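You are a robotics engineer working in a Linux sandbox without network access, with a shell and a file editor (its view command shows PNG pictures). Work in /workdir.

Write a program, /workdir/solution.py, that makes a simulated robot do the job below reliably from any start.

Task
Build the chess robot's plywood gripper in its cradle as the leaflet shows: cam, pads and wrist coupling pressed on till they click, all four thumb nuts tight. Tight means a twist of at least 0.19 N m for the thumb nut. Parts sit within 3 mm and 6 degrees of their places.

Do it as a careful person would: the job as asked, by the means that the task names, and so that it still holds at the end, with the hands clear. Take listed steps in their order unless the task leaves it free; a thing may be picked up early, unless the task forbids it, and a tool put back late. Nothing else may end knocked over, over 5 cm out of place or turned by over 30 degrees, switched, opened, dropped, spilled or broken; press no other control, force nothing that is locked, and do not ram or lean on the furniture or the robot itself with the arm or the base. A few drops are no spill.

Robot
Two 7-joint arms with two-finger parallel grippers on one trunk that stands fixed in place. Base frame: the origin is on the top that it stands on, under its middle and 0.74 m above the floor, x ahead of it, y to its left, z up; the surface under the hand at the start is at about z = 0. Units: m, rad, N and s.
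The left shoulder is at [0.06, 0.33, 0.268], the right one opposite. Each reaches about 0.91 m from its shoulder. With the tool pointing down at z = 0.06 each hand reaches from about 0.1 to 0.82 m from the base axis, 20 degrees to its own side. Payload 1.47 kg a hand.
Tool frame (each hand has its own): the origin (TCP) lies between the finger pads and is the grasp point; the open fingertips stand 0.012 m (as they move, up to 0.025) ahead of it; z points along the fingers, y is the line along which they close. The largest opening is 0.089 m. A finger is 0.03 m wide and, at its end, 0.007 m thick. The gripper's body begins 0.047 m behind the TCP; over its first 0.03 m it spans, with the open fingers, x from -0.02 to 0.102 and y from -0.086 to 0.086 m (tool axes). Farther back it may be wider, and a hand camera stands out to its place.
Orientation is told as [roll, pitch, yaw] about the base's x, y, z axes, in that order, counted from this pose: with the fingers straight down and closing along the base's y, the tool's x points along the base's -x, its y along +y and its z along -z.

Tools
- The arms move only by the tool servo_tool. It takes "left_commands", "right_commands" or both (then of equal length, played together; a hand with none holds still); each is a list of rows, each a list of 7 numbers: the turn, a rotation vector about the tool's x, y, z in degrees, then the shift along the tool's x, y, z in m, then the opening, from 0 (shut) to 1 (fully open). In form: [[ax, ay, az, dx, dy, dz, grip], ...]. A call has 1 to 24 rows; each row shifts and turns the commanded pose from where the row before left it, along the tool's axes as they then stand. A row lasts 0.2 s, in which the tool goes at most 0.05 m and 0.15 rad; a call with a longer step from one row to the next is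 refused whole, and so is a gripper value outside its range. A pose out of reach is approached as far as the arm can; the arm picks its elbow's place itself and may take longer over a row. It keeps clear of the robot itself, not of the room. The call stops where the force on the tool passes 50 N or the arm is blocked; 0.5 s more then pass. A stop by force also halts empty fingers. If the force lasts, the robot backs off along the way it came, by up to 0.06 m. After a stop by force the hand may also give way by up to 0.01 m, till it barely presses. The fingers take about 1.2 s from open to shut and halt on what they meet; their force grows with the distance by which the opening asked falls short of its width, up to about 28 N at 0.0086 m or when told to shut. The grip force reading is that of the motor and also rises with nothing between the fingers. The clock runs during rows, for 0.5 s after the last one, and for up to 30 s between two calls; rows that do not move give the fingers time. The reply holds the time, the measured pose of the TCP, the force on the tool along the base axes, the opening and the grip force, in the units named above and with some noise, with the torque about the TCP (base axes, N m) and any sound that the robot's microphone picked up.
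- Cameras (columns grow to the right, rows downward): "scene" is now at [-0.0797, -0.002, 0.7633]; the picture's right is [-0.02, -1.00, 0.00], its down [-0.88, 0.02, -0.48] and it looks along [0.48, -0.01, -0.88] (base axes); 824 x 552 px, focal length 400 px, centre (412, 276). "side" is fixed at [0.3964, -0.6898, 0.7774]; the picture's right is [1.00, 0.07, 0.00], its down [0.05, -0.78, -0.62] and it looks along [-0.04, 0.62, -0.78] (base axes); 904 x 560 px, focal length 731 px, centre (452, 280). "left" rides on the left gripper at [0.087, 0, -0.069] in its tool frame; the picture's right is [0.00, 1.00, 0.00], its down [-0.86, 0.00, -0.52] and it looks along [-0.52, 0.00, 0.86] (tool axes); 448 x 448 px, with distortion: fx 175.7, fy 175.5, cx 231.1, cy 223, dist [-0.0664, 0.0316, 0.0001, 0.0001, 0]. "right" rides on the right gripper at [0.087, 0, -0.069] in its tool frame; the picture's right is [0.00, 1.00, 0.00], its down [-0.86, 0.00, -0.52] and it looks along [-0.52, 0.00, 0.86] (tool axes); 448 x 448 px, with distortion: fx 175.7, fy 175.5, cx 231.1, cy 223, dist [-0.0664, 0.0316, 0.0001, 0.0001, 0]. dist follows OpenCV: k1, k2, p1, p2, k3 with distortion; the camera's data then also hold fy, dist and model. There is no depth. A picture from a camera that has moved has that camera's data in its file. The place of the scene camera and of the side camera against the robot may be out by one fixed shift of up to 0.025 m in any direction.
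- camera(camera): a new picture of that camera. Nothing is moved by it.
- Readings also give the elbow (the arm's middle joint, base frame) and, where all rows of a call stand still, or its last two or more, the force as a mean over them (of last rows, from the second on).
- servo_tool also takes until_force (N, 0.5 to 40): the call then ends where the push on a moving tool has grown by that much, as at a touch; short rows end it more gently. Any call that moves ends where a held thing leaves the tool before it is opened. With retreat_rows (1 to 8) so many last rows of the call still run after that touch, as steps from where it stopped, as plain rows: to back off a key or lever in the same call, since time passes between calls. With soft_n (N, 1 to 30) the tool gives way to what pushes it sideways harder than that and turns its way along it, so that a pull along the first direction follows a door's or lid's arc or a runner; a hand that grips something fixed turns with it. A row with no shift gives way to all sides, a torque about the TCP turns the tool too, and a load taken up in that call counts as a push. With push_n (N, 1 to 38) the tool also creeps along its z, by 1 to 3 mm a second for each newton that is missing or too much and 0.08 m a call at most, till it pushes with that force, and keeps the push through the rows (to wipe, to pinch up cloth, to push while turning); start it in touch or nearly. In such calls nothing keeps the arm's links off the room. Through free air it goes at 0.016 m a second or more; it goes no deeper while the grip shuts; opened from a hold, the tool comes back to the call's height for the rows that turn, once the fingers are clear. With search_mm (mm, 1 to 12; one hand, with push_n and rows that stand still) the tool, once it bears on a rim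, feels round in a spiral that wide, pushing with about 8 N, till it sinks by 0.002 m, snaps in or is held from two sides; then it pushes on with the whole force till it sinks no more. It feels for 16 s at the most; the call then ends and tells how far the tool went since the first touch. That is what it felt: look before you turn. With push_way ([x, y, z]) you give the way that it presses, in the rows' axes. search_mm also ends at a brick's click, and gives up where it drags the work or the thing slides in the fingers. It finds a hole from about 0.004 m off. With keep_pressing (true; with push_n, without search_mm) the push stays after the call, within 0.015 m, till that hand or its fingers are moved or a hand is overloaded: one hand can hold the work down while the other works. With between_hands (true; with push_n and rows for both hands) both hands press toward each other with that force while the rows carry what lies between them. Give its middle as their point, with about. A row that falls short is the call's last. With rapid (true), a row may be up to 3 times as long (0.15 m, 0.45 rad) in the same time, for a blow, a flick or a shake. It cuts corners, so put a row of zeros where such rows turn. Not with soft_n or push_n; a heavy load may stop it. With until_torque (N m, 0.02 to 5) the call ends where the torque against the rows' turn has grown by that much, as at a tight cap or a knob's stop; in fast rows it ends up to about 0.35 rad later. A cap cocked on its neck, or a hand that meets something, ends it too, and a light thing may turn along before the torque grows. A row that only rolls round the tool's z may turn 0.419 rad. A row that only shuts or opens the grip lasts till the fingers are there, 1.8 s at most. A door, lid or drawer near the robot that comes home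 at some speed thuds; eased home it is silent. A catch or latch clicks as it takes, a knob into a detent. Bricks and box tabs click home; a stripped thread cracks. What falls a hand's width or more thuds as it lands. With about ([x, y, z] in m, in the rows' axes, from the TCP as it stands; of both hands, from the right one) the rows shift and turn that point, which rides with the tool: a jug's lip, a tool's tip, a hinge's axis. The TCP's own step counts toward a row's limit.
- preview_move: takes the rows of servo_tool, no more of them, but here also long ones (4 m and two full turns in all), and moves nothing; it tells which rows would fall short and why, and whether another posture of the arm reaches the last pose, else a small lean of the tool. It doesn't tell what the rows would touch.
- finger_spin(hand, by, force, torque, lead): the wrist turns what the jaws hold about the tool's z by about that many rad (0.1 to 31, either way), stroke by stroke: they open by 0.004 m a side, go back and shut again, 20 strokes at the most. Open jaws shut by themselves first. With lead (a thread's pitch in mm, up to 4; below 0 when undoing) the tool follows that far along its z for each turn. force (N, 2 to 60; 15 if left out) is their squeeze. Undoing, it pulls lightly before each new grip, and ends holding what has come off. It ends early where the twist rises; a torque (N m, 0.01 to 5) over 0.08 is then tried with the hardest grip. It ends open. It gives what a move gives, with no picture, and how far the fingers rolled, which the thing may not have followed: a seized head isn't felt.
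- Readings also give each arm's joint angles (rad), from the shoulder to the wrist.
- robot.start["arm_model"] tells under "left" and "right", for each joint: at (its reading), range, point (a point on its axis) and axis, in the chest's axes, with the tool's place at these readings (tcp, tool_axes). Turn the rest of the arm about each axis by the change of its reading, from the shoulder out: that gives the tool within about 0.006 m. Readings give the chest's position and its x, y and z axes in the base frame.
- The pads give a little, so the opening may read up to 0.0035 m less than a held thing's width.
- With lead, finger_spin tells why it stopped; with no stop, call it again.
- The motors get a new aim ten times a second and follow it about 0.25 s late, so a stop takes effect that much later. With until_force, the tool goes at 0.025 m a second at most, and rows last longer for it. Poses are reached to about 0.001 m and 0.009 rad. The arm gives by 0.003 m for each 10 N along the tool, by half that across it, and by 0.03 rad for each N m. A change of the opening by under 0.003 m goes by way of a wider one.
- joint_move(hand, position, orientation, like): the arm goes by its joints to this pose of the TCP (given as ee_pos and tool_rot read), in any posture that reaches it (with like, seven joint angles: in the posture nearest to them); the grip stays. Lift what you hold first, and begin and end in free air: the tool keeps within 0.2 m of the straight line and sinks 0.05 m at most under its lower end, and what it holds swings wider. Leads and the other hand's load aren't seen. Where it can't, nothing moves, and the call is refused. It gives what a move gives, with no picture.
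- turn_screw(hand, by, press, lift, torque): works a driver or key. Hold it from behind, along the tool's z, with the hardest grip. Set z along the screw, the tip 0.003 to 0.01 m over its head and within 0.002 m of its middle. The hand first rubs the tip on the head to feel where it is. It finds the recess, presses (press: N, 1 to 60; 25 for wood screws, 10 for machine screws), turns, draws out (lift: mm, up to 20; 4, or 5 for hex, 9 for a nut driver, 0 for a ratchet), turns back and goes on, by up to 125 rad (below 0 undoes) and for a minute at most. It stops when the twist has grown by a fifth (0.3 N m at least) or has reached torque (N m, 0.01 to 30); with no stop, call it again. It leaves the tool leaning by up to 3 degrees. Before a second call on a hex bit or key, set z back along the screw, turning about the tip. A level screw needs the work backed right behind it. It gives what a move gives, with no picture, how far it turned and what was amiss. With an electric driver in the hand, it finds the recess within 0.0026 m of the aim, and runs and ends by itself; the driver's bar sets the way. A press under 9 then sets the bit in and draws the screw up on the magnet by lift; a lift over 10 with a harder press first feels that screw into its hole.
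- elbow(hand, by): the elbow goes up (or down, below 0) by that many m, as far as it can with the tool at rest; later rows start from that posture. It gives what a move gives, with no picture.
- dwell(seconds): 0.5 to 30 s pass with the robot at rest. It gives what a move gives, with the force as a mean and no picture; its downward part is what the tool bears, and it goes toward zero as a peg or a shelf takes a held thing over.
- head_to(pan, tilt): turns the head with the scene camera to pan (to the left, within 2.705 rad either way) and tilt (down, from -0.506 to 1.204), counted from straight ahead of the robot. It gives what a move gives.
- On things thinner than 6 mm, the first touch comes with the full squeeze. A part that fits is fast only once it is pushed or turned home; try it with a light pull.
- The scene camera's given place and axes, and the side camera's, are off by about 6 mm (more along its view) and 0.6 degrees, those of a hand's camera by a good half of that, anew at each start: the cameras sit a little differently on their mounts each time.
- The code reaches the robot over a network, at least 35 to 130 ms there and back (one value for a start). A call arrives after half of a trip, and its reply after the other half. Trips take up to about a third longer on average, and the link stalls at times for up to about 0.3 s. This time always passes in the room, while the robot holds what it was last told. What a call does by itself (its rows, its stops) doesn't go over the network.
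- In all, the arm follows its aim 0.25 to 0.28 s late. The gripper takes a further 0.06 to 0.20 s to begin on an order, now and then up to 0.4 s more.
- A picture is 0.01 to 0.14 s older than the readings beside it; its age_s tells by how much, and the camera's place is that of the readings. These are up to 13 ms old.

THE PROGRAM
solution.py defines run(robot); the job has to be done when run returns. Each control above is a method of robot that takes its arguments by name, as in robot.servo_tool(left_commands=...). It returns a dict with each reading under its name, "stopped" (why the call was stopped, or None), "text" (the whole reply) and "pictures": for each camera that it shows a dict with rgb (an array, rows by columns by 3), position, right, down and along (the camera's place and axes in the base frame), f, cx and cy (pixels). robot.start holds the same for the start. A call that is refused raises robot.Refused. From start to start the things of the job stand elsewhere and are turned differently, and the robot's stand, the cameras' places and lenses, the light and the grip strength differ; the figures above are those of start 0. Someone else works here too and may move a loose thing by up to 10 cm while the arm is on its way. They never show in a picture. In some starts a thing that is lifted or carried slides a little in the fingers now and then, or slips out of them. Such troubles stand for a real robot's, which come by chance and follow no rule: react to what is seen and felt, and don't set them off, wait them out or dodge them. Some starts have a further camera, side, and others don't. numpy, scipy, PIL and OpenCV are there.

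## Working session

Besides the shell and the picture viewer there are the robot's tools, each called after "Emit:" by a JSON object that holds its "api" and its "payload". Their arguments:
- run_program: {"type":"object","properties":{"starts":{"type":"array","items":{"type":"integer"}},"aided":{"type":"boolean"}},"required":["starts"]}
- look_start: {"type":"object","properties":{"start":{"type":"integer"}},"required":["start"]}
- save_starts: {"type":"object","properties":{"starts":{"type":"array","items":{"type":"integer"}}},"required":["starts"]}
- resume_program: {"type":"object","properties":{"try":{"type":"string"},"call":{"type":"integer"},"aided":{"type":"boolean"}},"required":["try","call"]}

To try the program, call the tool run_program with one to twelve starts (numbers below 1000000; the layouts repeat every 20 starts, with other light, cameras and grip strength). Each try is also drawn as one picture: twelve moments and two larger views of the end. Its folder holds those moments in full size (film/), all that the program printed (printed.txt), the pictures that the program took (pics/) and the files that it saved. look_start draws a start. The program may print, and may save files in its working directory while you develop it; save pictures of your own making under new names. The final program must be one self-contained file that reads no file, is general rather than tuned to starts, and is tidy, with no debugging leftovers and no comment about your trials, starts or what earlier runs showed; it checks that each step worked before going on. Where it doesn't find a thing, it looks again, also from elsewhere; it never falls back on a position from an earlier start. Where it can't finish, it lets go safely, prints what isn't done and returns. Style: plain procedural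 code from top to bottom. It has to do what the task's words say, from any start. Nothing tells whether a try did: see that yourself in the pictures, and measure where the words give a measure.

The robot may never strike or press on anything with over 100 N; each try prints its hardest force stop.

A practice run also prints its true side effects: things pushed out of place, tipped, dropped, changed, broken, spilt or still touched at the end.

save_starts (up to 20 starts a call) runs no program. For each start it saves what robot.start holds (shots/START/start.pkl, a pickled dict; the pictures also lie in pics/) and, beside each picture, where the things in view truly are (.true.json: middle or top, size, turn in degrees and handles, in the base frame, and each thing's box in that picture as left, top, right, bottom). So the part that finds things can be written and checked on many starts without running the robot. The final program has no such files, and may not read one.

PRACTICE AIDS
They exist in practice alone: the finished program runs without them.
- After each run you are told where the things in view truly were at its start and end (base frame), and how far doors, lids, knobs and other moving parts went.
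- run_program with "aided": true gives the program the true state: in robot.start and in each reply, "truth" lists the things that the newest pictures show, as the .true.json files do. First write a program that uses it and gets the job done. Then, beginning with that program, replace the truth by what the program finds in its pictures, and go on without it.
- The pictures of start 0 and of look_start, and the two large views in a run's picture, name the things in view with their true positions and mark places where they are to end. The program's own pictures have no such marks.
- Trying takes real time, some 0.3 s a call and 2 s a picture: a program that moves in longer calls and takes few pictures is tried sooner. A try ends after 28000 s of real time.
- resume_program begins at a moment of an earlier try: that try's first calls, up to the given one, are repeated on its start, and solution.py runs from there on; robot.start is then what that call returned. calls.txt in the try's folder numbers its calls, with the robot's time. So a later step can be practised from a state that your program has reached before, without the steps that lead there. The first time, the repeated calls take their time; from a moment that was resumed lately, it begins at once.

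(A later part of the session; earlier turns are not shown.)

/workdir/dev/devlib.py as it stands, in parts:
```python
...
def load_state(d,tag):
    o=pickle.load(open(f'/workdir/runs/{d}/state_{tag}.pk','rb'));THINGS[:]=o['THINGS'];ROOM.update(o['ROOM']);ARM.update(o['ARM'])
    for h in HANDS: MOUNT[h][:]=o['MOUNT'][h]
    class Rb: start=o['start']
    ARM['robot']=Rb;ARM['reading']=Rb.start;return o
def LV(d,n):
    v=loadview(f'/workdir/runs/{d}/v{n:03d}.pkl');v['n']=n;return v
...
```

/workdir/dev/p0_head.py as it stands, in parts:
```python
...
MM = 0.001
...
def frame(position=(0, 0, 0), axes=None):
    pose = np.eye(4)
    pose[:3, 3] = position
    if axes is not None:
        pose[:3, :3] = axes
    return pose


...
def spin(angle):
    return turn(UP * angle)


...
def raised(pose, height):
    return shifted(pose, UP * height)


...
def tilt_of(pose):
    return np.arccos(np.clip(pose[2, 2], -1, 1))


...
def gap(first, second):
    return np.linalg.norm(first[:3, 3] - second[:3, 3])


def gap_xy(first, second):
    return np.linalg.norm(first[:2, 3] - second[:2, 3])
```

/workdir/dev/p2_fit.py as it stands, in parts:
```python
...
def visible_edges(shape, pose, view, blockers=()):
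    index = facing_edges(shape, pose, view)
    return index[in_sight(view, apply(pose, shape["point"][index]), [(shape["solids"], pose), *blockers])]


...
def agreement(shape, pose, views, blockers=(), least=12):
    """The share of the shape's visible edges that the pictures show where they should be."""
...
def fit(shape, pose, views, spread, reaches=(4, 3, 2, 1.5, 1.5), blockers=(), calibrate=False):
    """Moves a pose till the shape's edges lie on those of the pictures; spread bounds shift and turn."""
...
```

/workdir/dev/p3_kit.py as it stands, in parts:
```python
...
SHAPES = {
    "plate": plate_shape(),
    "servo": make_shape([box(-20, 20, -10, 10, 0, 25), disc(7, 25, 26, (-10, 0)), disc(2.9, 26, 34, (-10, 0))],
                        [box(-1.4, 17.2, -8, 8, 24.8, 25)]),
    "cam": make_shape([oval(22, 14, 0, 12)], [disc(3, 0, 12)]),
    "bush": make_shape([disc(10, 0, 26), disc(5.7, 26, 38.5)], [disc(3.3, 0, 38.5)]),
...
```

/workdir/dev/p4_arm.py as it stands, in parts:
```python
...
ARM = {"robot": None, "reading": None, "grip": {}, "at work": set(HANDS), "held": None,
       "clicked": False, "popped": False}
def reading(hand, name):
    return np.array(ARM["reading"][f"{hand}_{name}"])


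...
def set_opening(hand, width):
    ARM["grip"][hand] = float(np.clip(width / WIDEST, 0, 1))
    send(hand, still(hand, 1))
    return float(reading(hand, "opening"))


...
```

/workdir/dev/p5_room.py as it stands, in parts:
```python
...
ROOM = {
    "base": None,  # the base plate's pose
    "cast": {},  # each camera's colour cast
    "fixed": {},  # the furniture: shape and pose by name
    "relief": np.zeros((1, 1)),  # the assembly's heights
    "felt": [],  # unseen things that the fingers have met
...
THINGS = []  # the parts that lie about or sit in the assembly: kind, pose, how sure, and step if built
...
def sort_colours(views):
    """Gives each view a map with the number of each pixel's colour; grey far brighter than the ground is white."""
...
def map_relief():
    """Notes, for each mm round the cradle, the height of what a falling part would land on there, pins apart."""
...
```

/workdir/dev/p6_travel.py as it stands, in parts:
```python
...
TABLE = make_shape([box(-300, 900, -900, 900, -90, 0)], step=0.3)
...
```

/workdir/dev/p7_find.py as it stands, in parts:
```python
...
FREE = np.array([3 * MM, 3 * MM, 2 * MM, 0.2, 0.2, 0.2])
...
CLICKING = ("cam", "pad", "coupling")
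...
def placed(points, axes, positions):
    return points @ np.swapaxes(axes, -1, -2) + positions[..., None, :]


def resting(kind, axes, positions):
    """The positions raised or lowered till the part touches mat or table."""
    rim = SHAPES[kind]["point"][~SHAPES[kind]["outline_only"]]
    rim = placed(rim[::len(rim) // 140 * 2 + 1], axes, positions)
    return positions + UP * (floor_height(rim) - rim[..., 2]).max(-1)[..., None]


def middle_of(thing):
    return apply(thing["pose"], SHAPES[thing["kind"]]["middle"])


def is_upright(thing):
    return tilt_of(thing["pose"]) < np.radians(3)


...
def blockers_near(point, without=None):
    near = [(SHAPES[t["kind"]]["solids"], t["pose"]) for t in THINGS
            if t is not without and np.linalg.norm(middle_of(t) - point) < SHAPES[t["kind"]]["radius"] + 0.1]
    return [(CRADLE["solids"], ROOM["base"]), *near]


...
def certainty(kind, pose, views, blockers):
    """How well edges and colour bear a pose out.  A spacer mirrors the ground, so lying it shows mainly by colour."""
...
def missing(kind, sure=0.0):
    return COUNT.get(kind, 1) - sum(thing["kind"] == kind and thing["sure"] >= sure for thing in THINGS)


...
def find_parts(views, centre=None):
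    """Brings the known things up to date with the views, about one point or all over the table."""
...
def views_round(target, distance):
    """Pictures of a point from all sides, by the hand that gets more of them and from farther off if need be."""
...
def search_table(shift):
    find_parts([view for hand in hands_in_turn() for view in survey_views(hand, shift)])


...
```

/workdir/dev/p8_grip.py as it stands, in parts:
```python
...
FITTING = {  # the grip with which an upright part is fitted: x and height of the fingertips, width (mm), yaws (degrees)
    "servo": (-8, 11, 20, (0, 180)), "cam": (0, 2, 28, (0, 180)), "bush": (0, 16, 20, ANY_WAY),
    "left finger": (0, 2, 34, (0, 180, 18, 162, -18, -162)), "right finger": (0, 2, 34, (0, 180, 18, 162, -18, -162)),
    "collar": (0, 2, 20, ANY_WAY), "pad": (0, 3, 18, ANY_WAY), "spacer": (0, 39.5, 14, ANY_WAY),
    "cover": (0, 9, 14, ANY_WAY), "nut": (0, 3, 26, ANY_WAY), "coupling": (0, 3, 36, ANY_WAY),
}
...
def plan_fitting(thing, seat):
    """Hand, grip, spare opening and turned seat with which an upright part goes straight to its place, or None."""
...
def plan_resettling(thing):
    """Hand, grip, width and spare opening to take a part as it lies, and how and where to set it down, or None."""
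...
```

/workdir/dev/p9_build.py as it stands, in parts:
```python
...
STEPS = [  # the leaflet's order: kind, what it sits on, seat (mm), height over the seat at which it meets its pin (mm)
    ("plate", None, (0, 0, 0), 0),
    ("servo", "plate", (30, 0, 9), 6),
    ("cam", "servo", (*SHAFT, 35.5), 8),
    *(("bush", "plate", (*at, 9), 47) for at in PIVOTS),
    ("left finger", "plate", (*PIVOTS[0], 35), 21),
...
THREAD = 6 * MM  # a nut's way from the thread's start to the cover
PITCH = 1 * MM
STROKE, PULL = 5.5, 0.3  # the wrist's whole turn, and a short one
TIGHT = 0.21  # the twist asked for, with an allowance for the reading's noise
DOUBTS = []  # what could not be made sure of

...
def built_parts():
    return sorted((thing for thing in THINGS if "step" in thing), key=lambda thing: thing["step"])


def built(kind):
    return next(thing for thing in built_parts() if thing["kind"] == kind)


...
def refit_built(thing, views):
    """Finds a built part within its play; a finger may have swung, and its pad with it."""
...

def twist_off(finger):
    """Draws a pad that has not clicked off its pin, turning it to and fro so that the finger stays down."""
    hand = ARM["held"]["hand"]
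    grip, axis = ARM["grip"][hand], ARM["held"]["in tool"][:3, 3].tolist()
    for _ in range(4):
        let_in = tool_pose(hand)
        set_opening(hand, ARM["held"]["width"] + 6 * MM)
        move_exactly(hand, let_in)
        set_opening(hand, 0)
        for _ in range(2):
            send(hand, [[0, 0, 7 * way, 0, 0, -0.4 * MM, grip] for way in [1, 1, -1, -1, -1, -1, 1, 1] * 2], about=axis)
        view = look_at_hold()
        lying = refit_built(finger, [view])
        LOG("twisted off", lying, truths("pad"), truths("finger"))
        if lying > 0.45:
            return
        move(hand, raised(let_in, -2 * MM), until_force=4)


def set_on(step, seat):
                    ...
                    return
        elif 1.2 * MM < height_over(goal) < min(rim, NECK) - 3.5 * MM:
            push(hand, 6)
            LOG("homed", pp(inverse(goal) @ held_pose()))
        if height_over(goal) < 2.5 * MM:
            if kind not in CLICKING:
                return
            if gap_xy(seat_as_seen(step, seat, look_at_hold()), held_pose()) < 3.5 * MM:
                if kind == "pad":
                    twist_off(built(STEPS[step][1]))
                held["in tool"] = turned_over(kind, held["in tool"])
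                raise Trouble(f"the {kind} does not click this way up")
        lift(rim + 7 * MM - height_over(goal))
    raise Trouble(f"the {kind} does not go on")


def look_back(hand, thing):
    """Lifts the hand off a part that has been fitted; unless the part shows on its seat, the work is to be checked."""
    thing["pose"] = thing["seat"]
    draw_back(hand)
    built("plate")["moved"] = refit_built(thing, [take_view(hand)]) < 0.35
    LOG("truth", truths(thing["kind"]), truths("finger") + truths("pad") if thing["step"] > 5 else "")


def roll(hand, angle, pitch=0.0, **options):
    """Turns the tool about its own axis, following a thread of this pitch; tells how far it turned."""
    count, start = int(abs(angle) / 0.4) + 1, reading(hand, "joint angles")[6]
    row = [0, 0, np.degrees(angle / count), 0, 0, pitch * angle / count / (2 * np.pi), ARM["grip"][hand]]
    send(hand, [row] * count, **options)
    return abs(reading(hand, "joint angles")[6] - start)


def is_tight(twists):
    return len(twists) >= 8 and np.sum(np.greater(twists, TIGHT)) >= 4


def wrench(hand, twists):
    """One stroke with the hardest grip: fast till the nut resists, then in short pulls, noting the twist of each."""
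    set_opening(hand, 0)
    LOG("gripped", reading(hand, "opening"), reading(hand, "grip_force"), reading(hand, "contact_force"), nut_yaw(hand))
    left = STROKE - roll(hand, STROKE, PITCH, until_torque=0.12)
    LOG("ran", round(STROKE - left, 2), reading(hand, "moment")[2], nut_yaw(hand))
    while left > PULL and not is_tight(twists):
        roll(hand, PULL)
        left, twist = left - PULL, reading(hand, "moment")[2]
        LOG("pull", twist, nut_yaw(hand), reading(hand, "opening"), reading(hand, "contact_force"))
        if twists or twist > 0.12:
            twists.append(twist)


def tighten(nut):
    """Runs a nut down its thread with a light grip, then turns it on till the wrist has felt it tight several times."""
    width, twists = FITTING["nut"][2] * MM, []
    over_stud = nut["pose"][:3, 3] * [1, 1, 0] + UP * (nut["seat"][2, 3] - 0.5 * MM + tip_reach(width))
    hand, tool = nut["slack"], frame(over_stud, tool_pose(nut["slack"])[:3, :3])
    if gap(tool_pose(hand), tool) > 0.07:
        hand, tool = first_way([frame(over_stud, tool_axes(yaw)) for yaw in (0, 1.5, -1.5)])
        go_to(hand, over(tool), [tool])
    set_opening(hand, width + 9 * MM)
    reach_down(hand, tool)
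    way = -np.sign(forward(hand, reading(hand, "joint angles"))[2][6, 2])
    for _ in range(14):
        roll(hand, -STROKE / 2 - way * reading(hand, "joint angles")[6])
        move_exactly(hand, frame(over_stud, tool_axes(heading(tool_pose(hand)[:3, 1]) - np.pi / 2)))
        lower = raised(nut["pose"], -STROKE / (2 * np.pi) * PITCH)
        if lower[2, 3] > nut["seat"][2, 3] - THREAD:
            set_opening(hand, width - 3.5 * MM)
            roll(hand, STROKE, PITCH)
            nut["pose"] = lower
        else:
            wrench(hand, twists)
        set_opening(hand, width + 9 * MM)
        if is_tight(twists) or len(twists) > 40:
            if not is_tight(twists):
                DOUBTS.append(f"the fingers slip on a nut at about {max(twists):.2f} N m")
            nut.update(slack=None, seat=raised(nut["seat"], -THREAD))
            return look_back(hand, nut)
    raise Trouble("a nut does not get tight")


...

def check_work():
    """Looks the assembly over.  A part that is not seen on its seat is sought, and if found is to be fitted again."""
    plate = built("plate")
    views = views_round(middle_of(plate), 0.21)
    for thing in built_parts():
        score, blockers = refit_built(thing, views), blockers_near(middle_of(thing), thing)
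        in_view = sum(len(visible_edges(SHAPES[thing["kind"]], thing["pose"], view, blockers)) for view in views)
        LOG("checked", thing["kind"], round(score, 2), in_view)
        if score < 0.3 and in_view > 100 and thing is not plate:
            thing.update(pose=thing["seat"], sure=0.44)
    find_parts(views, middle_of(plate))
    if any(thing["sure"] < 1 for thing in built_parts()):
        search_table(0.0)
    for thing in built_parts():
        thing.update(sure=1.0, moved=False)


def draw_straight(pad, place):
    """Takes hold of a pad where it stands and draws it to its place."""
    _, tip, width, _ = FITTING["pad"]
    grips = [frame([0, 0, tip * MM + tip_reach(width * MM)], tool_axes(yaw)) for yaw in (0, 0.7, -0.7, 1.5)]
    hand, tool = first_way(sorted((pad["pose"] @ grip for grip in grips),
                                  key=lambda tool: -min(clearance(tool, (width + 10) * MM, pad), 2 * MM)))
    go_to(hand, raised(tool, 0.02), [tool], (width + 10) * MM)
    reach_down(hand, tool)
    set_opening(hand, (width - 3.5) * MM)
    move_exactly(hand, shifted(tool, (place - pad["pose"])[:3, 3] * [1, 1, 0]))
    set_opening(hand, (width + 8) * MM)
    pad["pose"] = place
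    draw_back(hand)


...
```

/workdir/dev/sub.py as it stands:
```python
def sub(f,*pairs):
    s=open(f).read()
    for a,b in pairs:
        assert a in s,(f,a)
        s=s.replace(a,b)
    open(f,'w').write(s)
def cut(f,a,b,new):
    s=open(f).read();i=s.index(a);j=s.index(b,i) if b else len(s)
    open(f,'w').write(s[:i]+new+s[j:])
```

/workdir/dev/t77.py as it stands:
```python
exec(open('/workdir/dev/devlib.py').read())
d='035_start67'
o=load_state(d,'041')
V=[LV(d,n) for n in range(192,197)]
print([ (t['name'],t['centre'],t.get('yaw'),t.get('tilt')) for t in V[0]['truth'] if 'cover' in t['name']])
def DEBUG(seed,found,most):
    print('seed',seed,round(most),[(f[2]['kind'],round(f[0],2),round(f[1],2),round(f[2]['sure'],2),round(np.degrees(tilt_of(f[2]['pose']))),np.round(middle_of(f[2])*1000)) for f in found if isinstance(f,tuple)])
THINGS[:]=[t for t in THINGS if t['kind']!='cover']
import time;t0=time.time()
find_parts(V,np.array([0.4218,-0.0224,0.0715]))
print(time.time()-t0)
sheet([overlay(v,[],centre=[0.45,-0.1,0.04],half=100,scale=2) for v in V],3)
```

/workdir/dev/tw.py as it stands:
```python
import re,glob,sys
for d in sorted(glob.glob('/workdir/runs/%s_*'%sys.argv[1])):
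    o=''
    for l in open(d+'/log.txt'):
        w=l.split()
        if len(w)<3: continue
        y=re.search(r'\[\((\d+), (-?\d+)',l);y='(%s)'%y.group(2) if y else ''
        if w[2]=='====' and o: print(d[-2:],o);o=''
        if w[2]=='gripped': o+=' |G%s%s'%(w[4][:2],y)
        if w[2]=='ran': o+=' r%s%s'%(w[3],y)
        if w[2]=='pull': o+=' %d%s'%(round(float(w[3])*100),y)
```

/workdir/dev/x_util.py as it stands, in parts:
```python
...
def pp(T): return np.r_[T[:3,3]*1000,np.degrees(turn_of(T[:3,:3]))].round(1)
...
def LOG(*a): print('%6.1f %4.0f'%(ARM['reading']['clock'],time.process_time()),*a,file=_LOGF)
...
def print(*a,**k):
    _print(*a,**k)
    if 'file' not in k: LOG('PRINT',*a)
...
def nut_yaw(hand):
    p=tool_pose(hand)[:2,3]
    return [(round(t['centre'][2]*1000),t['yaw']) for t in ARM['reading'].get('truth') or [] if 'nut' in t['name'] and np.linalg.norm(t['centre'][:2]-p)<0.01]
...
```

```bash
cd /workdir/dev; cat >> t77.py <<'E'
th=[t for t in THINGS if t['kind']=='cover'][0];ARM['held']=None
t0=time.time();p=plan_resettling(th);print(time.time()-t0)
hand,grip,width,spare,in_tool,place,drop=p
print(hand,pp(th['pose']@grip),width,spare,pp(in_tool),pp(place),pp(place@in_tool),(place@in_tool)[:3,2],drop)
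E
OMP_NUM_THREADS=1 python t77.py | tail -2; cat > /tmp/e2.py <<'E'
import sys;sys.path.insert(0,'/workdir/dev')
from sub import *
cut('p9_build.py','def check_work():','def draw_straight(','''def seek_displaced(thing, views):
    """Seeks a built part that does not show on its seat; where it is found elsewhere, it is to be fitted again."""
    known = [other for other in THINGS if other["kind"] == thing["kind"]]
    THINGS[:] = [other for other in THINGS if other is not thing]
    find_parts(views, middle_of(built("plate")))
    if missing(thing["kind"], 0.5) > 0:
        search_table(0.0)
    finds = [other for other in THINGS if other["kind"] == thing["kind"] and not any(other is old for old in known)]
    if not any(find["sure"] > 0.5 and gap(find["pose"], thing["seat"]) > 3.5 * MM for find in finds):
        THINGS[:] = [other for other in THINGS if not any(other is find for find in finds)] + [thing]
        thing["pose"] = thing["seat"]


def check_work():
    """Looks the assembly over, for parts that have left their seats or have fallen on it."""
    plate, doubtful = built("plate"), []
    views = views_round(middle_of(plate), 0.21)
    for thing in built_parts():
        score, blockers = refit_built(thing, views), blockers_near(middle_of(thing), thing)
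        in_view = sum(len(visible_edges(SHAPES[thing["kind"]], thing["pose"], view, blockers)) for view in views)
        LOG("checked", thing["kind"], round(score, 2), in_view)
        if score < 0.4 and in_view > 100 and thing is not plate:
            doubtful.append(thing)
        thing["moved"] = False
    for thing in doubtful:
        seek_displaced(thing, views)
    find_parts(views, middle_of(plate))


''')
E
python /tmp/e2.py; grep -n "==== \|checked" ../runs/035_start119/log.txt | sed -n 1,14p; grep "refit servo" ../runs/035_start119/log.txt | head -8;  grep -h -B1 "centred" ../runs/035_start*/log.txt | grep "refit servo" | head -20 | cut -c1-100
```

```text
35.711113929748535
left [ 453.  -133.9   75.6  115.8 -103.5   33.2] 0.014 0.016 [ -26.7   -0.    20.6 -153.2    0.6  -94. ] [ 377.2  180.7   47.1   30.6 -113.8   18.8] [ 371.7  177.6   14.     0.     0.  -149.5] [-0. -0.  1.] 0.0
22: 183.0   41 ==== step 1 servo round 1 calls 150
33: 240.9   42 ==== step 2 cam round 2 calls 169
41: 266.1   43 ==== step 2 cam round 3 calls 183
45: 290.5   45 ==== step 2 cam round 4 calls 203
62: 337.7   46 ==== step 2 cam round 5 calls 223
66: 381.9   48 ==== step 2 cam round 6 calls 252
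68: 408.6   49 checked plate 0.65 2784
70: 408.6   49 checked servo 0.3 956
71: 533.9   62 ==== step 2 cam round 7 calls 383
75: 574.0   63 ==== step 2 cam round 8 calls 400
78: 604.7   66 ==== step 2 cam round 9 calls 425
82: 634.8   69 ==== step 2 cam round 10 calls 442
85: 665.3   72 ==== step 2 cam round 11 calls 467
89: 703.4   80 ==== step 2 cam round 12 calls 482
 220.9   41 refit servo [ 0.3 -0.  -0.  -0.  -0.   0.2] 0.64 0.65 [37]
 233.7   42 refit servo [ 0.4 -0.2  0.  -0.   0.  -0.3] 0.36 0.38 [38]
 233.7   42 refit servo [ 1.6  0.1 -1.6 -0.4  0.4  0.3] 0.38 0.47 [38]
 240.9   42 refit servo [-0.3 -0.  -0.  -0.  -0.   0. ] 0.69 0.69 [39]
 312.8   45 refit servo [-0.  0. -0. -0. -0. -0.] 0.64 0.63 [48]
 337.7   46 refit servo [ 0.   0.2  0.  -0.   0.  -0.1] 0.42 0.56 [49]
 408.6   49 refit servo [-0.3  0.3  0.  -0.  -0.   0.2] 0.29 0.3 [55]
 770.4   84 refit servo [ 0.  0.  0. -0.  0. -0.] 0.45 0.45 [105]
 252.8   40 refit servo [ 0.1 -0.3  0.   0.   0.   0.1] 0.6 0.65 [41]
 643.5  131 refit servo [ 0. -0. -0. -0.  0.  0.] 0.71 0.7 [75]
 312.8   45 refit servo [-0.  0. -0. -0. -0. -0.] 0.64 0.63 [48]
 770.4   84 refit servo [ 0.  0.  0. -0.  0. -0.] 0.45 0.45 [105]
 791.3   84 refit servo [-0.2 -0.2 -0.   0.  -0.   0. ] 0.24 0.29 [106]
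 902.9   90 refit servo [-0.   0.1 -0.  -0.  -0.  -0. ] 0.53 0.54 [119]
 928.9   90 refit servo [-0.1 -0.  -0.  -0.  -0.   0. ] 0.31 0.32 [120]
 955.0   91 refit servo [-0.1 -0.1 -0.   0.  -0.   0. ] 0.47 0.5 [121]
1215.0  107 refit servo [-0.1 -0.1 -0.   0.  -0.   0. ] 0.37 0.37 [159]
1241.2  107 refit servo [-0.   0.2 -0.  -0.  -0.  -0.1] 0.34 0.41 [160]
1360.3  114 refit servo [-0.1  0.2 -0.  -0.  -0.  -0.1] 0.52 0.58 [173]
1531.3  126 refit servo [ 0.   0.1  0.   0.   0.  -0. ] 0.5 0.51 [192]
1908.7  161 refit servo [ 0. -0. -0. -0.  0.  0.] 0.51 0.51 [228]
 266.6   43 refit servo [-0.  0. -0.  0. -0. -0.] 0.68 0.68 [41]
 417.1   60 refit servo [ 0. -0. -0.  0.  0.  0.] 0.71 0.73 [54]
 543.3   80 refit servo [-0.1  0.2 -0.  -0.  -0.  -0.1] 0.66 0.71 [81]
 318.0   61 refit servo [-0.  -0.1 -0.   0.  -0.   0. ] 0.62 0.63 [47]
 473.1   69 refit servo [ 0.   0.2 -0.  -0.   0.  -0. ] 0.71 0.72 [59]
 340.4   54 refit servo [ 0.1 -0.1  0.   0.   0.   0. ] 0.65 0.66 [47]
 347.2   51 refit servo [ 0.1 -0.2  0.   0.   0.   0.1] 0.68 0.75 [53]
```

```bash
cd /workdir/dev; cat > /tmp/e3.py <<'E'
import sys;sys.path.insert(0,'/workdir/dev')
from sub import *
sub('p9_build.py',
('''def twist_off(finger):
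    """Draws a pad that has not clicked off its pin, turning it to and fro so that the finger stays down."""''',
'''def twist_off(carrier):
    """Draws a part that has not clicked off its pin, turning it to and fro so that its carrier stays down."""'''),
('lying = refit_built(finger, [view])','lying = refit_built(carrier, [view])'),
('''                if kind == "pad":
                    twist_off(built(STEPS[step][1]))
''','''                twist_off(built(STEPS[step][1]))
'''))
E
python /tmp/e3.py; cat > t80.py <<'E'
exec(open('/workdir/dev/devlib.py').read())
import time
d=sys.argv[1];o=load_state(d,sys.argv[2]);n0=int(sys.argv[3])
V=[LV(d,n) for n in range(n0,n0+5)]
print([ (t['name'],t['centre'],t.get('yaw'),t.get('tilt')) for t in V[0]['truth'] if t['centre'][2]>0.03])
def views_round(*a): return V
def search_table(s): print('SEARCH TABLE')
ARM['held']=None
t0=time.time();check_work();print(time.time()-t0)
for t in THINGS:
    if gap_xy(t['pose'],ROOM['base'])<0.14: print(t['kind'],t.get('step'),round(t['sure'],2),pp(t['pose']))
for t in THINGS:
    if t['kind']=='servo' and 'step' not in t:
        p=plan_fitting(t,ROOM['base']@frame(np.multiply(STEPS[1][2],MM)));print(p and (p[0],pp(t['pose']@p[1]),p[2]),is_upright(t),t['close'])
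E
OMP_NUM_THREADS=1 python t80.py 035_start119 006 55 | grep -v "^refit"; grep -n "checked bush 0.3" ../runs/034_start107/log.txt | head -2; grep -B12 -m1 "checked bush 0.3" ../runs/034_start107/log.txt | cut -c1-150
```

```text
[('servo motor', [0.446, -0.014, 0.046], -102.0, 0), ('spacer', [0.234, 0.012, 0.039], -90.0, 0), ('spacer', [0.251, -0.367, 0.039], 31.0, 0), ('spacer', [0.434, -0.283, 0.039], 39.0, 0)]
checked plate 0.65 2784
checked servo 0.3 956
search assembly [55, 56, 57, 58, 59]
found servo [443.8 -13.2  29.7   3.1   8.5 -10. ] tilt 9 0.4
SEARCH TABLE
23.42468547821045
plate 0 1.0 [419.4 -23.4  14.   -0.    0.    0. ]
servo 1 1.0 [450.  -23.9  23.   -0.    0.   -0.1]
192:1022.8  152 checked bush 0.33 238
235:1194.5  166 checked bush 0.34 237
 951.5  147 ==== step 7 collar round 23 calls 568
 962.9  147 set down [ 1.1 -0.2  0.9  0.  -0.   0.1] ["stopped in row 13 (left hand): the force on the tool changed by as much as was asked; the comma
 995.4  148 look round collar [0.3734 0.1755 0.02  ] [103, 104, 105, 106, 107]
 995.4  150 found collar [376.1 173.7  14.   -0.    0.    0. ] tilt 0 0.73
 995.4  150 ==== step 7 collar round 24 calls 597
1022.8  151 refit plate [ 0.3 -0.1 -0.  -0.  -0.  -0. ] 0.63 0.64 108
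1022.8  151 checked plate 0.64 2065
1022.8  151 refit servo [ 0.4 -0.7 -0.   0.   0.  -0.1] 0.52 0.66 108
1022.8  151 checked servo 0.66 202
1022.8  151 refit cam [ 0.3 -0.7  0.   0.   0.  -0. ] 0.62 0.78 108
1022.8  151 checked cam 0.78 469
1022.8  151 refit bush [ 0.1  0.   0.  -0.   0.   0. ] 0.34 0.33 108
1022.8  152 checked bush 0.33 238
```

```bash
cd /workdir/dev; cat > t81.py <<'E'
exec(open('/workdir/dev/devlib.py').read())
d='035_start119';o=load_state(d,'006');V=[LV(d,n) for n in range(55,60)]
THINGS[:]=[t for t in THINGS if t['kind']!='servo'];map_relief()
def DEBUG(seed,found,most):
    print('seed',seed,round(most),[(f[2]['kind'],round(float(f[0]),2),round(float(f[1]),2),round(float(f[2]['sure']),2),round(np.degrees(tilt_of(f[2]['pose']))),pp(f[2]['pose'])[[0,1,2,5]].tolist()) for f in found if isinstance(f,tuple)])
find_parts(V,middle_of(THINGS[0]) if THINGS[0]['kind']=='plate' else ROOM['base'][:3,3]+[0,0,.04])
THINGS[:]=[t for t in THINGS if t['kind']!='servo']
sort_colours(V)
P=frame([0.446,-0.014,0.029],spin(np.radians(-12)));B=blockers_near(P[:3,3])
P=fit(SHAPES['servo'],P,V,FREE,blockers=B);print(pp(P),agreement(SHAPES['servo'],P,V,B),certainty('servo',P,V,B),resting('servo',P[:3,:3],P[:3,3]))
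E
OMP_NUM_THREADS=1 python t81.py | cut -c1-500
```

```text
seed [ 0.4343 -0.0102  0.042 ] 72 [('servo', 0.11, 0.05, 0.0, 0, [418.4, 12.1, 23.0, -14.2]), ('servo', 0.07, 0.06, -0.07, 90, [421.0, -17.9, 33.0, -121.6]), ('servo', 0.23, 0.09, 0.03, 90, [414.3, -23.2, 49.0, -97.6]), ('servo', 0.05, 0.05, 0.0, 4, [417.7, 11.7, 23.8, -4.6])]
search assembly [55, 56, 57, 58, 59]
seed [ 0.436  -0.0089  0.038 ] 428 [('servo', 0.49, 0.48, 0.32, 0, [452.1, -17.4, 29.0, -8.7]), ('servo', 0.35, 0.49, 0.18, 90, [443.1, -15.6, 38.0, -57.0]), ('servo', 0.43, 0.48, 0.26, 90, [456.9, -28.3, 39.0, 9.3]), ('servo', 0.5, 0.49, 0.32, 90, [435.6, -19.2, 49.0, 3.7]), ('servo', 0.39, 0.51, 0.21, 90, [457.2, -14.3, 49.0, 7.5]), ('servo', 0.48, 0.56, 0.33, 57, [439.2, -4.3, 45.6, 150.7])]
seed [ 0.44   -0.0009  0.062 ] 413 [('servo', 0.51, 0.47, 0.34, 0, [453.5, -13.3, 29.0, -14.7]), ('servo', 0.39, 0.51, 0.2, 90, [443.7, -13.9, 37.0, -66.7]), ('servo', 0.41, 0.51, 0.22, 90, [463.8, -6.6, 39.0, -47.2]), ('servo', 0.46, 0.51, 0.27, 90, [456.9, -20.5, 49.0, -20.9]), ('servo', 0.47, 0.52, 0.28, 90, [454.2, -19.2, 49.0, -4.7]), ('servo', 0.46, 0.54, 0.31, 88, [437.9, -1.3, 51.2, 116.4])]
found servo [453.6 -15.4  29.    0.   -0.  171.1] tilt 0 0.42
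[444.5 -13.9  29.    0.1   0.  -11.1] 0.6440268719765516 0.5540605021539351 [ 0.4445 -0.0139  0.023 ]
```

```bash
cd /workdir/dev; python tw.py 035 | grep "^70\|^71\|^60" | cut -c1-330; grep -h " truth \[('thumb" ../runs/035_start70/log.txt ../runs/035_start71/log.txt | cut -c1-220
```

```text
60  |G28 r4.59 16 20 29 |G28 r0.05 30 21 33 11 32
60  |G27 r4.61 8 23 |G27 r0.03 24 21 13 20 32 18 36
60  |G27 r4.75 17 32 |G28 r0.16 15 40 7 27 8 25
60  |G27(51) r4.94(140) 19(123) |G28(122) r0.05(119) 41(106) 14(104) 27(104) 8(104) 25(103) 4(103) 22(103)
70  |G22(120) r4.97(-165) 14(178) |G22(178) r0.03(-170) 22(174) 21(164) 3(164) 13(163) 9(163) 17(162) 27(162) 11(162) 9(161) 5(161) 15(161) 2(161) 13(161) 16(161) 16(160) 23(160) 9(160) 21(159) |G22(159) r0.03(159) 8(159) 24(159)
70  |G22 r5.2 15 |G21 r0.04 7 29 16 17 13 19 4 17 17 19 22 14 23 5 18 22
70  |G22 r4.99 16 |G21 r0.2 24 11 25 4 14 20 -4 25 2 20 5 5 15 12 28
70  |G21 r5.06 9 |G22 r0.17 22 9 16 9 25 25 12 22
71  |G24 r5.04 10 |G24 r0.03 12 23 11 28 1 17 11 12 21 10 22 13 24
71  |G23 r4.82 13 23 |G24 r0.04 1 21 9 13 20 13 24 2 21 -1 14 15 12 24 11 22
71  |G23(-64) r4.85(28) 14(11) 31(-3) |G24(-4) r0.01(10) 20(-3) 19(-7) 17(-8) 13(-8) 25(-8) 9(-8) 18(-8) 0(-9) 20(-9) 7(-9) 13(-9) 20(-9) 5(-9) 23(-10) 3(-9) 17(-10) 12(-10) 9(-10) |G23(-10) r0.01(6) 24(-3)
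71  |G24 r4.98 16 |G23 r0.03 26 12 19 2 19 6 9 24 10 11 10 15 4 13 24 16 22
1312.2  158 truth [('thumb nut', [466.0, 21.0, 90.0], -169.0, 0)] [('plywood finger', [376.0, 1.0, 61.0], -90.0, 0), ('plywood finger', [376.0, -50.0, 61.0], -89.0, 0), ('grip pad', [303.0, -50.0, 68.0], -56.0, 0), ('gri
1429.1  158 truth [('thumb nut', [467.0, 20.0, 84.0], 159.0, 0)] [('plywood finger', [376.0, 2.0, 61.0], -90.0, 0), ('plywood finger', [376.0, -49.0, 61.0], -90.0, 0), ('grip pad', [303.0, -48.0, 68.0], -56.0, 0), ('grip
1482.9  162 truth [('thumb nut', [466.0, 21.0, 84.0], 160.0, 0)] [('plywood finger', [376.0, 1.0, 61.0], -89.0, 0), ('plywood finger', [377.0, -50.0, 61.0], -88.0, 0), ('grip pad', [304.0, -51.0, 68.0], -55.0, 0), ('grip
1583.1  162 truth [('thumb nut', [467.0, 21.0, 84.0], 160.0, 0)] [('plywood finger', [376.0, 2.0, 61.0], -89.0, 0), ('plywood finger', [377.0, -49.0, 61.0], -89.0, 0), ('grip pad', [304.0, -49.0, 68.0], -56.0, 0), ('grip
1612.7  164 truth [('thumb nut', [466.0, 21.0, 84.0], 160.0, 0)] [('plywood finger', [376.0, 2.0, 61.0], -89.0, 0), ('plywood finger', [377.0, -49.0, 61.0], -89.0, 0), ('grip pad', [304.0, -50.0, 68.0], -56.0, 0), ('grip
1711.9  164 truth [('thumb nut', [467.0, 20.0, 84.0], 159.0, 0)] [('plywood finger', [376.0, 2.0, 61.0], -90.0, 0), ('plywood finger', [376.0, -49.0, 61.0], -91.0, 0), ('grip pad', [303.0, -47.0, 68.0], -58.0, 0), ('grip
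1838.2  177 truth [('thumb nut', [467.0, 20.0, 84.0], 159.0, 0)] [('plywood finger', [376.0, 2.0, 61.0], -90.0, 0), ('plywood finger', [376.0, -49.0, 61.0], -91.0, 0), ('grip pad', [303.0, -47.0, 68.0], -58.0, 0), ('grip
1932.8  177 truth [('thumb nut', [467.0, 20.0, 84.0], 159.0, 0)] [('plywood finger', [376.0, 2.0, 61.0], -91.0, 0), ('plywood finger', [376.0, -49.0, 61.0], -90.0, 0), ('grip pad', [303.0, -48.0, 68.0], -57.0, 0), ('grip
1065.3  108 truth [('thumb nut', [453.0, -380.0, 21.0], 67.0, 0)] [('plywood finger', [375.0, 2.0, 61.0], -91.0, 0), ('plywood finger', [376.0, -50.0, 61.0], -89.0, 0), ('grip pad', [302.0, 1.0, 68.0], 50.0, 0), ('grip p
1164.7  108 truth [('thumb nut', [453.0, -380.0, 21.0], 67.0, 0)] [('plywood finger', [376.0, 2.0, 61.0], -91.0, 0), ('plywood finger', [376.0, -49.0, 61.0], -90.0, 0), ('grip pad', [303.0, 2.0, 68.0], 50.0, 0), ('grip p
1192.0  110 truth [('thumb nut', [453.0, -380.0, 21.0], 67.0, 0)] [('plywood finger', [376.0, 2.0, 61.0], -91.0, 0), ('plywood finger', [376.0, -49.0, 61.0], -90.0, 0), ('grip pad', [303.0, 2.0, 68.0], 49.0, 0), ('grip p
1293.3  110 truth [('thumb nut', [453.0, -380.0, 21.0], 67.0, 0)] [('plywood finger', [376.0, 3.0, 61.0], -91.0, 0), ('plywood finger', [376.0, -49.0, 61.0], -90.0, 0), ('grip pad', [303.0, 2.0, 68.0], 50.0, 0), ('grip p
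1349.7  117 truth [('thumb nut', [375.0, 21.0, 90.0], 16.0, 0)] [('plywood finger', [375.0, 1.0, 61.0], -90.0, 0), ('plywood finger', [376.0, -50.0, 61.0], -89.0, 0), ('grip pad', [302.0, -1.0, 68.0], 51.0, 0), ('grip pa
1459.6  117 truth [('thumb nut', [377.0, 22.0, 84.0], -3.0, 0)] [('plywood finger', [376.0, 2.0, 61.0], -91.0, 0), ('plywood finger', [375.0, -49.0, 61.0], -91.0, 0), ('grip pad', [303.0, 3.0, 68.0], 50.0, 0), ('grip pad
1493.4  119 truth [('thumb nut', [376.0, 22.0, 84.0], -3.0, 0)] [('plywood finger', [375.0, 3.0, 61.0], -91.0, 0), ('plywood finger', [374.0, -49.0, 61.0], -91.0, 0), ('grip pad', [302.0, 3.0, 68.0], 49.0, 0), ('grip pad
1598.4  119 truth [('thumb nut', [376.0, 22.0, 84.0], -3.0, 0)] [('plywood finger', [376.0, 3.0, 61.0], -92.0, 0), ('plywood finger', [374.0, -49.0, 61.0], -91.0, 0), ('grip pad', [302.0, 3.0, 68.0], 49.0, 0), ('grip pad
```

```bash
cd /workdir/dev; cat > /tmp/e4.py <<'E'
import sys;sys.path.insert(0,'/workdir/dev')
from sub import *
cut('p9_build.py','def is_tight(twists):','def tighten(nut):','''def wrench(hand, twists):
    """One stroke with the hardest grip: fast till the nut resists, then in short pulls, noting the twist of each.

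    True once several pulls have shown it tight.  A new grip can turn it back a little, so six must follow that.
    """
    set_opening(hand, 0)
    LOG("gripped", reading(hand, "opening"), reading(hand, "grip_force"), reading(hand, "contact_force"), nut_yaw(hand))
    left = STROKE
    if max(twists, default=0) < TIGHT:
        left -= roll(hand, STROKE, PITCH, until_torque=RESISTING)
    LOG("ran", round(STROKE - left, 2), reading(hand, "moment")[2], nut_yaw(hand))
    for pulls in range(1, int(left / PULL) + 1):
        roll(hand, PULL)
        twist = reading(hand, "moment")[2]
        LOG("pull", twist, nut_yaw(hand), reading(hand, "opening"), reading(hand, "contact_force"))
        if twists or twist > RESISTING:
            twists.append(twist)
        if pulls >= 6 and len(twists) >= 8 and sorted(twists)[-4] > TIGHT:
            return True
    return False


''')
sub('p9_build.py',
('''TIGHT = 0.21  # the twist asked for, with an allowance for the reading's noise
''','''RESISTING, TIGHT = 0.12, 0.21  # a nut's twist on meeting the cover; the twist asked for, with an allowance for noise
'''),
('''    """Runs a nut down its thread with a light grip, then turns it on till the wrist has felt it tight several times."""
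    width, twists = FITTING["nut"][2] * MM, []
''','''    """Runs a nut down its thread with a light grip, then turns it on till it is tight."""
    width, twists, tight = FITTING["nut"][2] * MM, [], False
'''),
('''    for _ in range(14):
''','''    for _ in range(16):
'''),
('''            wrench(hand, twists)
        set_opening(hand, width + 9 * MM)
        if is_tight(twists) or len(twists) > 40:
            if not is_tight(twists):
                DOUBTS.append(f"the fingers slip on a nut at about {max(twists):.2f} N m")
            nut.update(slack=None, seat=raised(nut["seat"], -THREAD))
            return look_back(hand, nut)
''','''            tight = wrench(hand, twists)
        set_opening(hand, width + 9 * MM)
        if tight or len(twists) > 54:
            print(f"The nut took a twist of {max(twists):.2f} N m.")
            if not tight:
                DOUBTS.append("a nut may not be tight, as the fingers slip on it")
            nut.update(slack=None, seat=raised(nut["seat"], -THREAD))
            look_back(hand, nut)
            return
'''),
('''    look_back(hand, thing)
    if kind in ("pad", "coupling")''','''    look_back(hand, thing)
    print(f"The {kind} is on{', with a click' if kind in CLICKING else ''}.")
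    if kind in ("pad", "coupling")'''),
)
sub('p7_find.py',
('''    rim = placed(rim[::len(rim) // 140 * 2 + 1], axes, positions)
''','''    rim = placed(rim[::len(rim) // 140 * 2 + 1], axes, positions)
'''))
E
python /tmp/e4.py; grep -v "^ *LOG(\|^ *DEBUG(" p[0-9]*.py | awk '{l=$0; sub(/^[^:]*:/,"",l); if(length(l)>120) print length(l), $0}'; cat undef.py; cat mk.sh; python -c "import pyflakes" ; python -c "import pycodestyle"
```

```text
155 p1_shape.py:            "corners": corners, "middle": middle, "radius": np.linalg.norm(corners - middle, axis=1).max(), "point": edges[:, 0:3], "along": edges[:, 3:6],
121 p3_kit.py:    return make_shape(solids + [disc(3, 9, 78, at) for at in STUDS] + [disc(3, 9, 56, at) for at in PIVOTS], step=4 * MM)
123 p5_room.py:    cells = np.ravel_multi_index(((x / MM + 130.5).astype(int), (y / MM + 80.5).astype(int)), ROOM["relief"].shape, "clip")
129 p5_room.py:    return MAT_TOP * ((np.abs(x + 0.05) < 0.15) & (np.abs(y) < 0.38)) + 28 * MM * over_trays(points) + ROOM["relief"].take(cells)
138 p6_travel.py:TRAY_RIM = make_shape([box(-212, 212, -423, -418, -14, 14)] + [box(x - 9, x + 9, -700, -418, -14, 14) for x in (-203, 3, 203)], step=0.01)
123 p7_find.py:            ("wood",): ["cover", "left finger", "right finger", "bush"], PALE: ["cam", "spacer", "nut", "collar", "servo"]}
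128 p7_find.py:        axes = axes @ Rotation.from_rotvec(random.normal(0, [0.6, 0.2 if "finger" in kind else 0.6, 0], (count, 3))).as_matrix()
121 p7_find.py:        turns = [turn([roll * np.pi / 2, 0, 0]) @ spin(yaw) for roll in range(4 if leaning else 1) for yaw in (0, np.pi)]
129 p7_find.py:    shares = votes(best_views(views, seed, 10), grid(corner, [*(seed[:2] + reach), max(0.07, floor_height(seed) + 0.05)], VOXEL))
123 p7_find.py:        thing["pose"] = fit(SHAPES[thing["kind"]], levelled(thing["kind"], thing["pose"]), views, FLAT, (2, 1.5), blockers)
122 p7_find.py:               lambda kind, seed: missing(kind, 0.45 if kind == "servo" else 0.6) > 0 and not is_taken(seed), 0.3, centre)
121 p8_grip.py:    "cam": [((0, 0, 7), ACROSS, 28), ((0, 0, 7), ALONG, 44)] + [((x, y, 6), UP, 12) for x, y in polygon(1, 8) * [17, 9]],
121 p8_grip.py:SETTLES = {"spacer": (0, 0), "bush": (10, 2), "pad": (15, 3), "servo": (20, 3)}  # tilt (degrees) and drop (mm) they bear
133 p8_grip.py:            if (end - start) % ALIKE_AFTER.get(thing["kind"], 1) == 0 and in_reach(hand, start, False) and in_reach(hand, end, True):
121 p8_grip.py:    """All grips with a way to let go, the soundest first: cost, tool pose, width, the part in the tool, upward, drop."""
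129 p8_grip.py:                    cost = (lean / 25) ** 2 + (x / 9) ** 2 + 12 / depths[number] + 3 * abs(closing[2]) + 20 * (1 - way @ closing)
130 p8_grip.py:        if (clearance(tool, width + spare, thing) > min(margin, 2.5 * MM) and is_clear(hand_at(width + spare), over(tool), 2 * MM)
123 p8_grip.py:        ROOM["felt"].append((make_shape([box(-9, 9, y - 2, y + 2, tip, tip + 9) for y in (half, -half)]), tool_pose(hand)))
import ast,builtins,sys,symtable
src=open(sys.argv[1] if len(sys.argv)>1 else '/workdir/solution.py').read()
top=symtable.symtable(src,'s','exec');G={s.get_name() for s in top.get_symbols() if s.is_assigned() or s.is_imported() or s.is_namespace()};used=set()
def walk(t):
    for s in t.get_symbols():
        if s.is_referenced() and (s.is_global() or t is top):
            used.add(s.get_name())
            if s.get_name() not in G and not hasattr(builtins,s.get_name()): print('undefined',s.get_name(),'in',t.get_name())
    for c in t.get_children(): walk(c)
walk(top);print('unused',sorted(G-used))
#!/bin/bash
cd /workdir/dev; cat "$@" > /workdir/solution.pyTraceback (most recent call last):
  File "<string>", line 1, in <module>
    import pyflakes
ModuleNotFoundError: No module named 'pyflakes'
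Traceback (most recent call last):
  File "<string>", line 1, in <module>
    import pycodestyle
ModuleNotFoundError: No module named 'pycodestyle'
```

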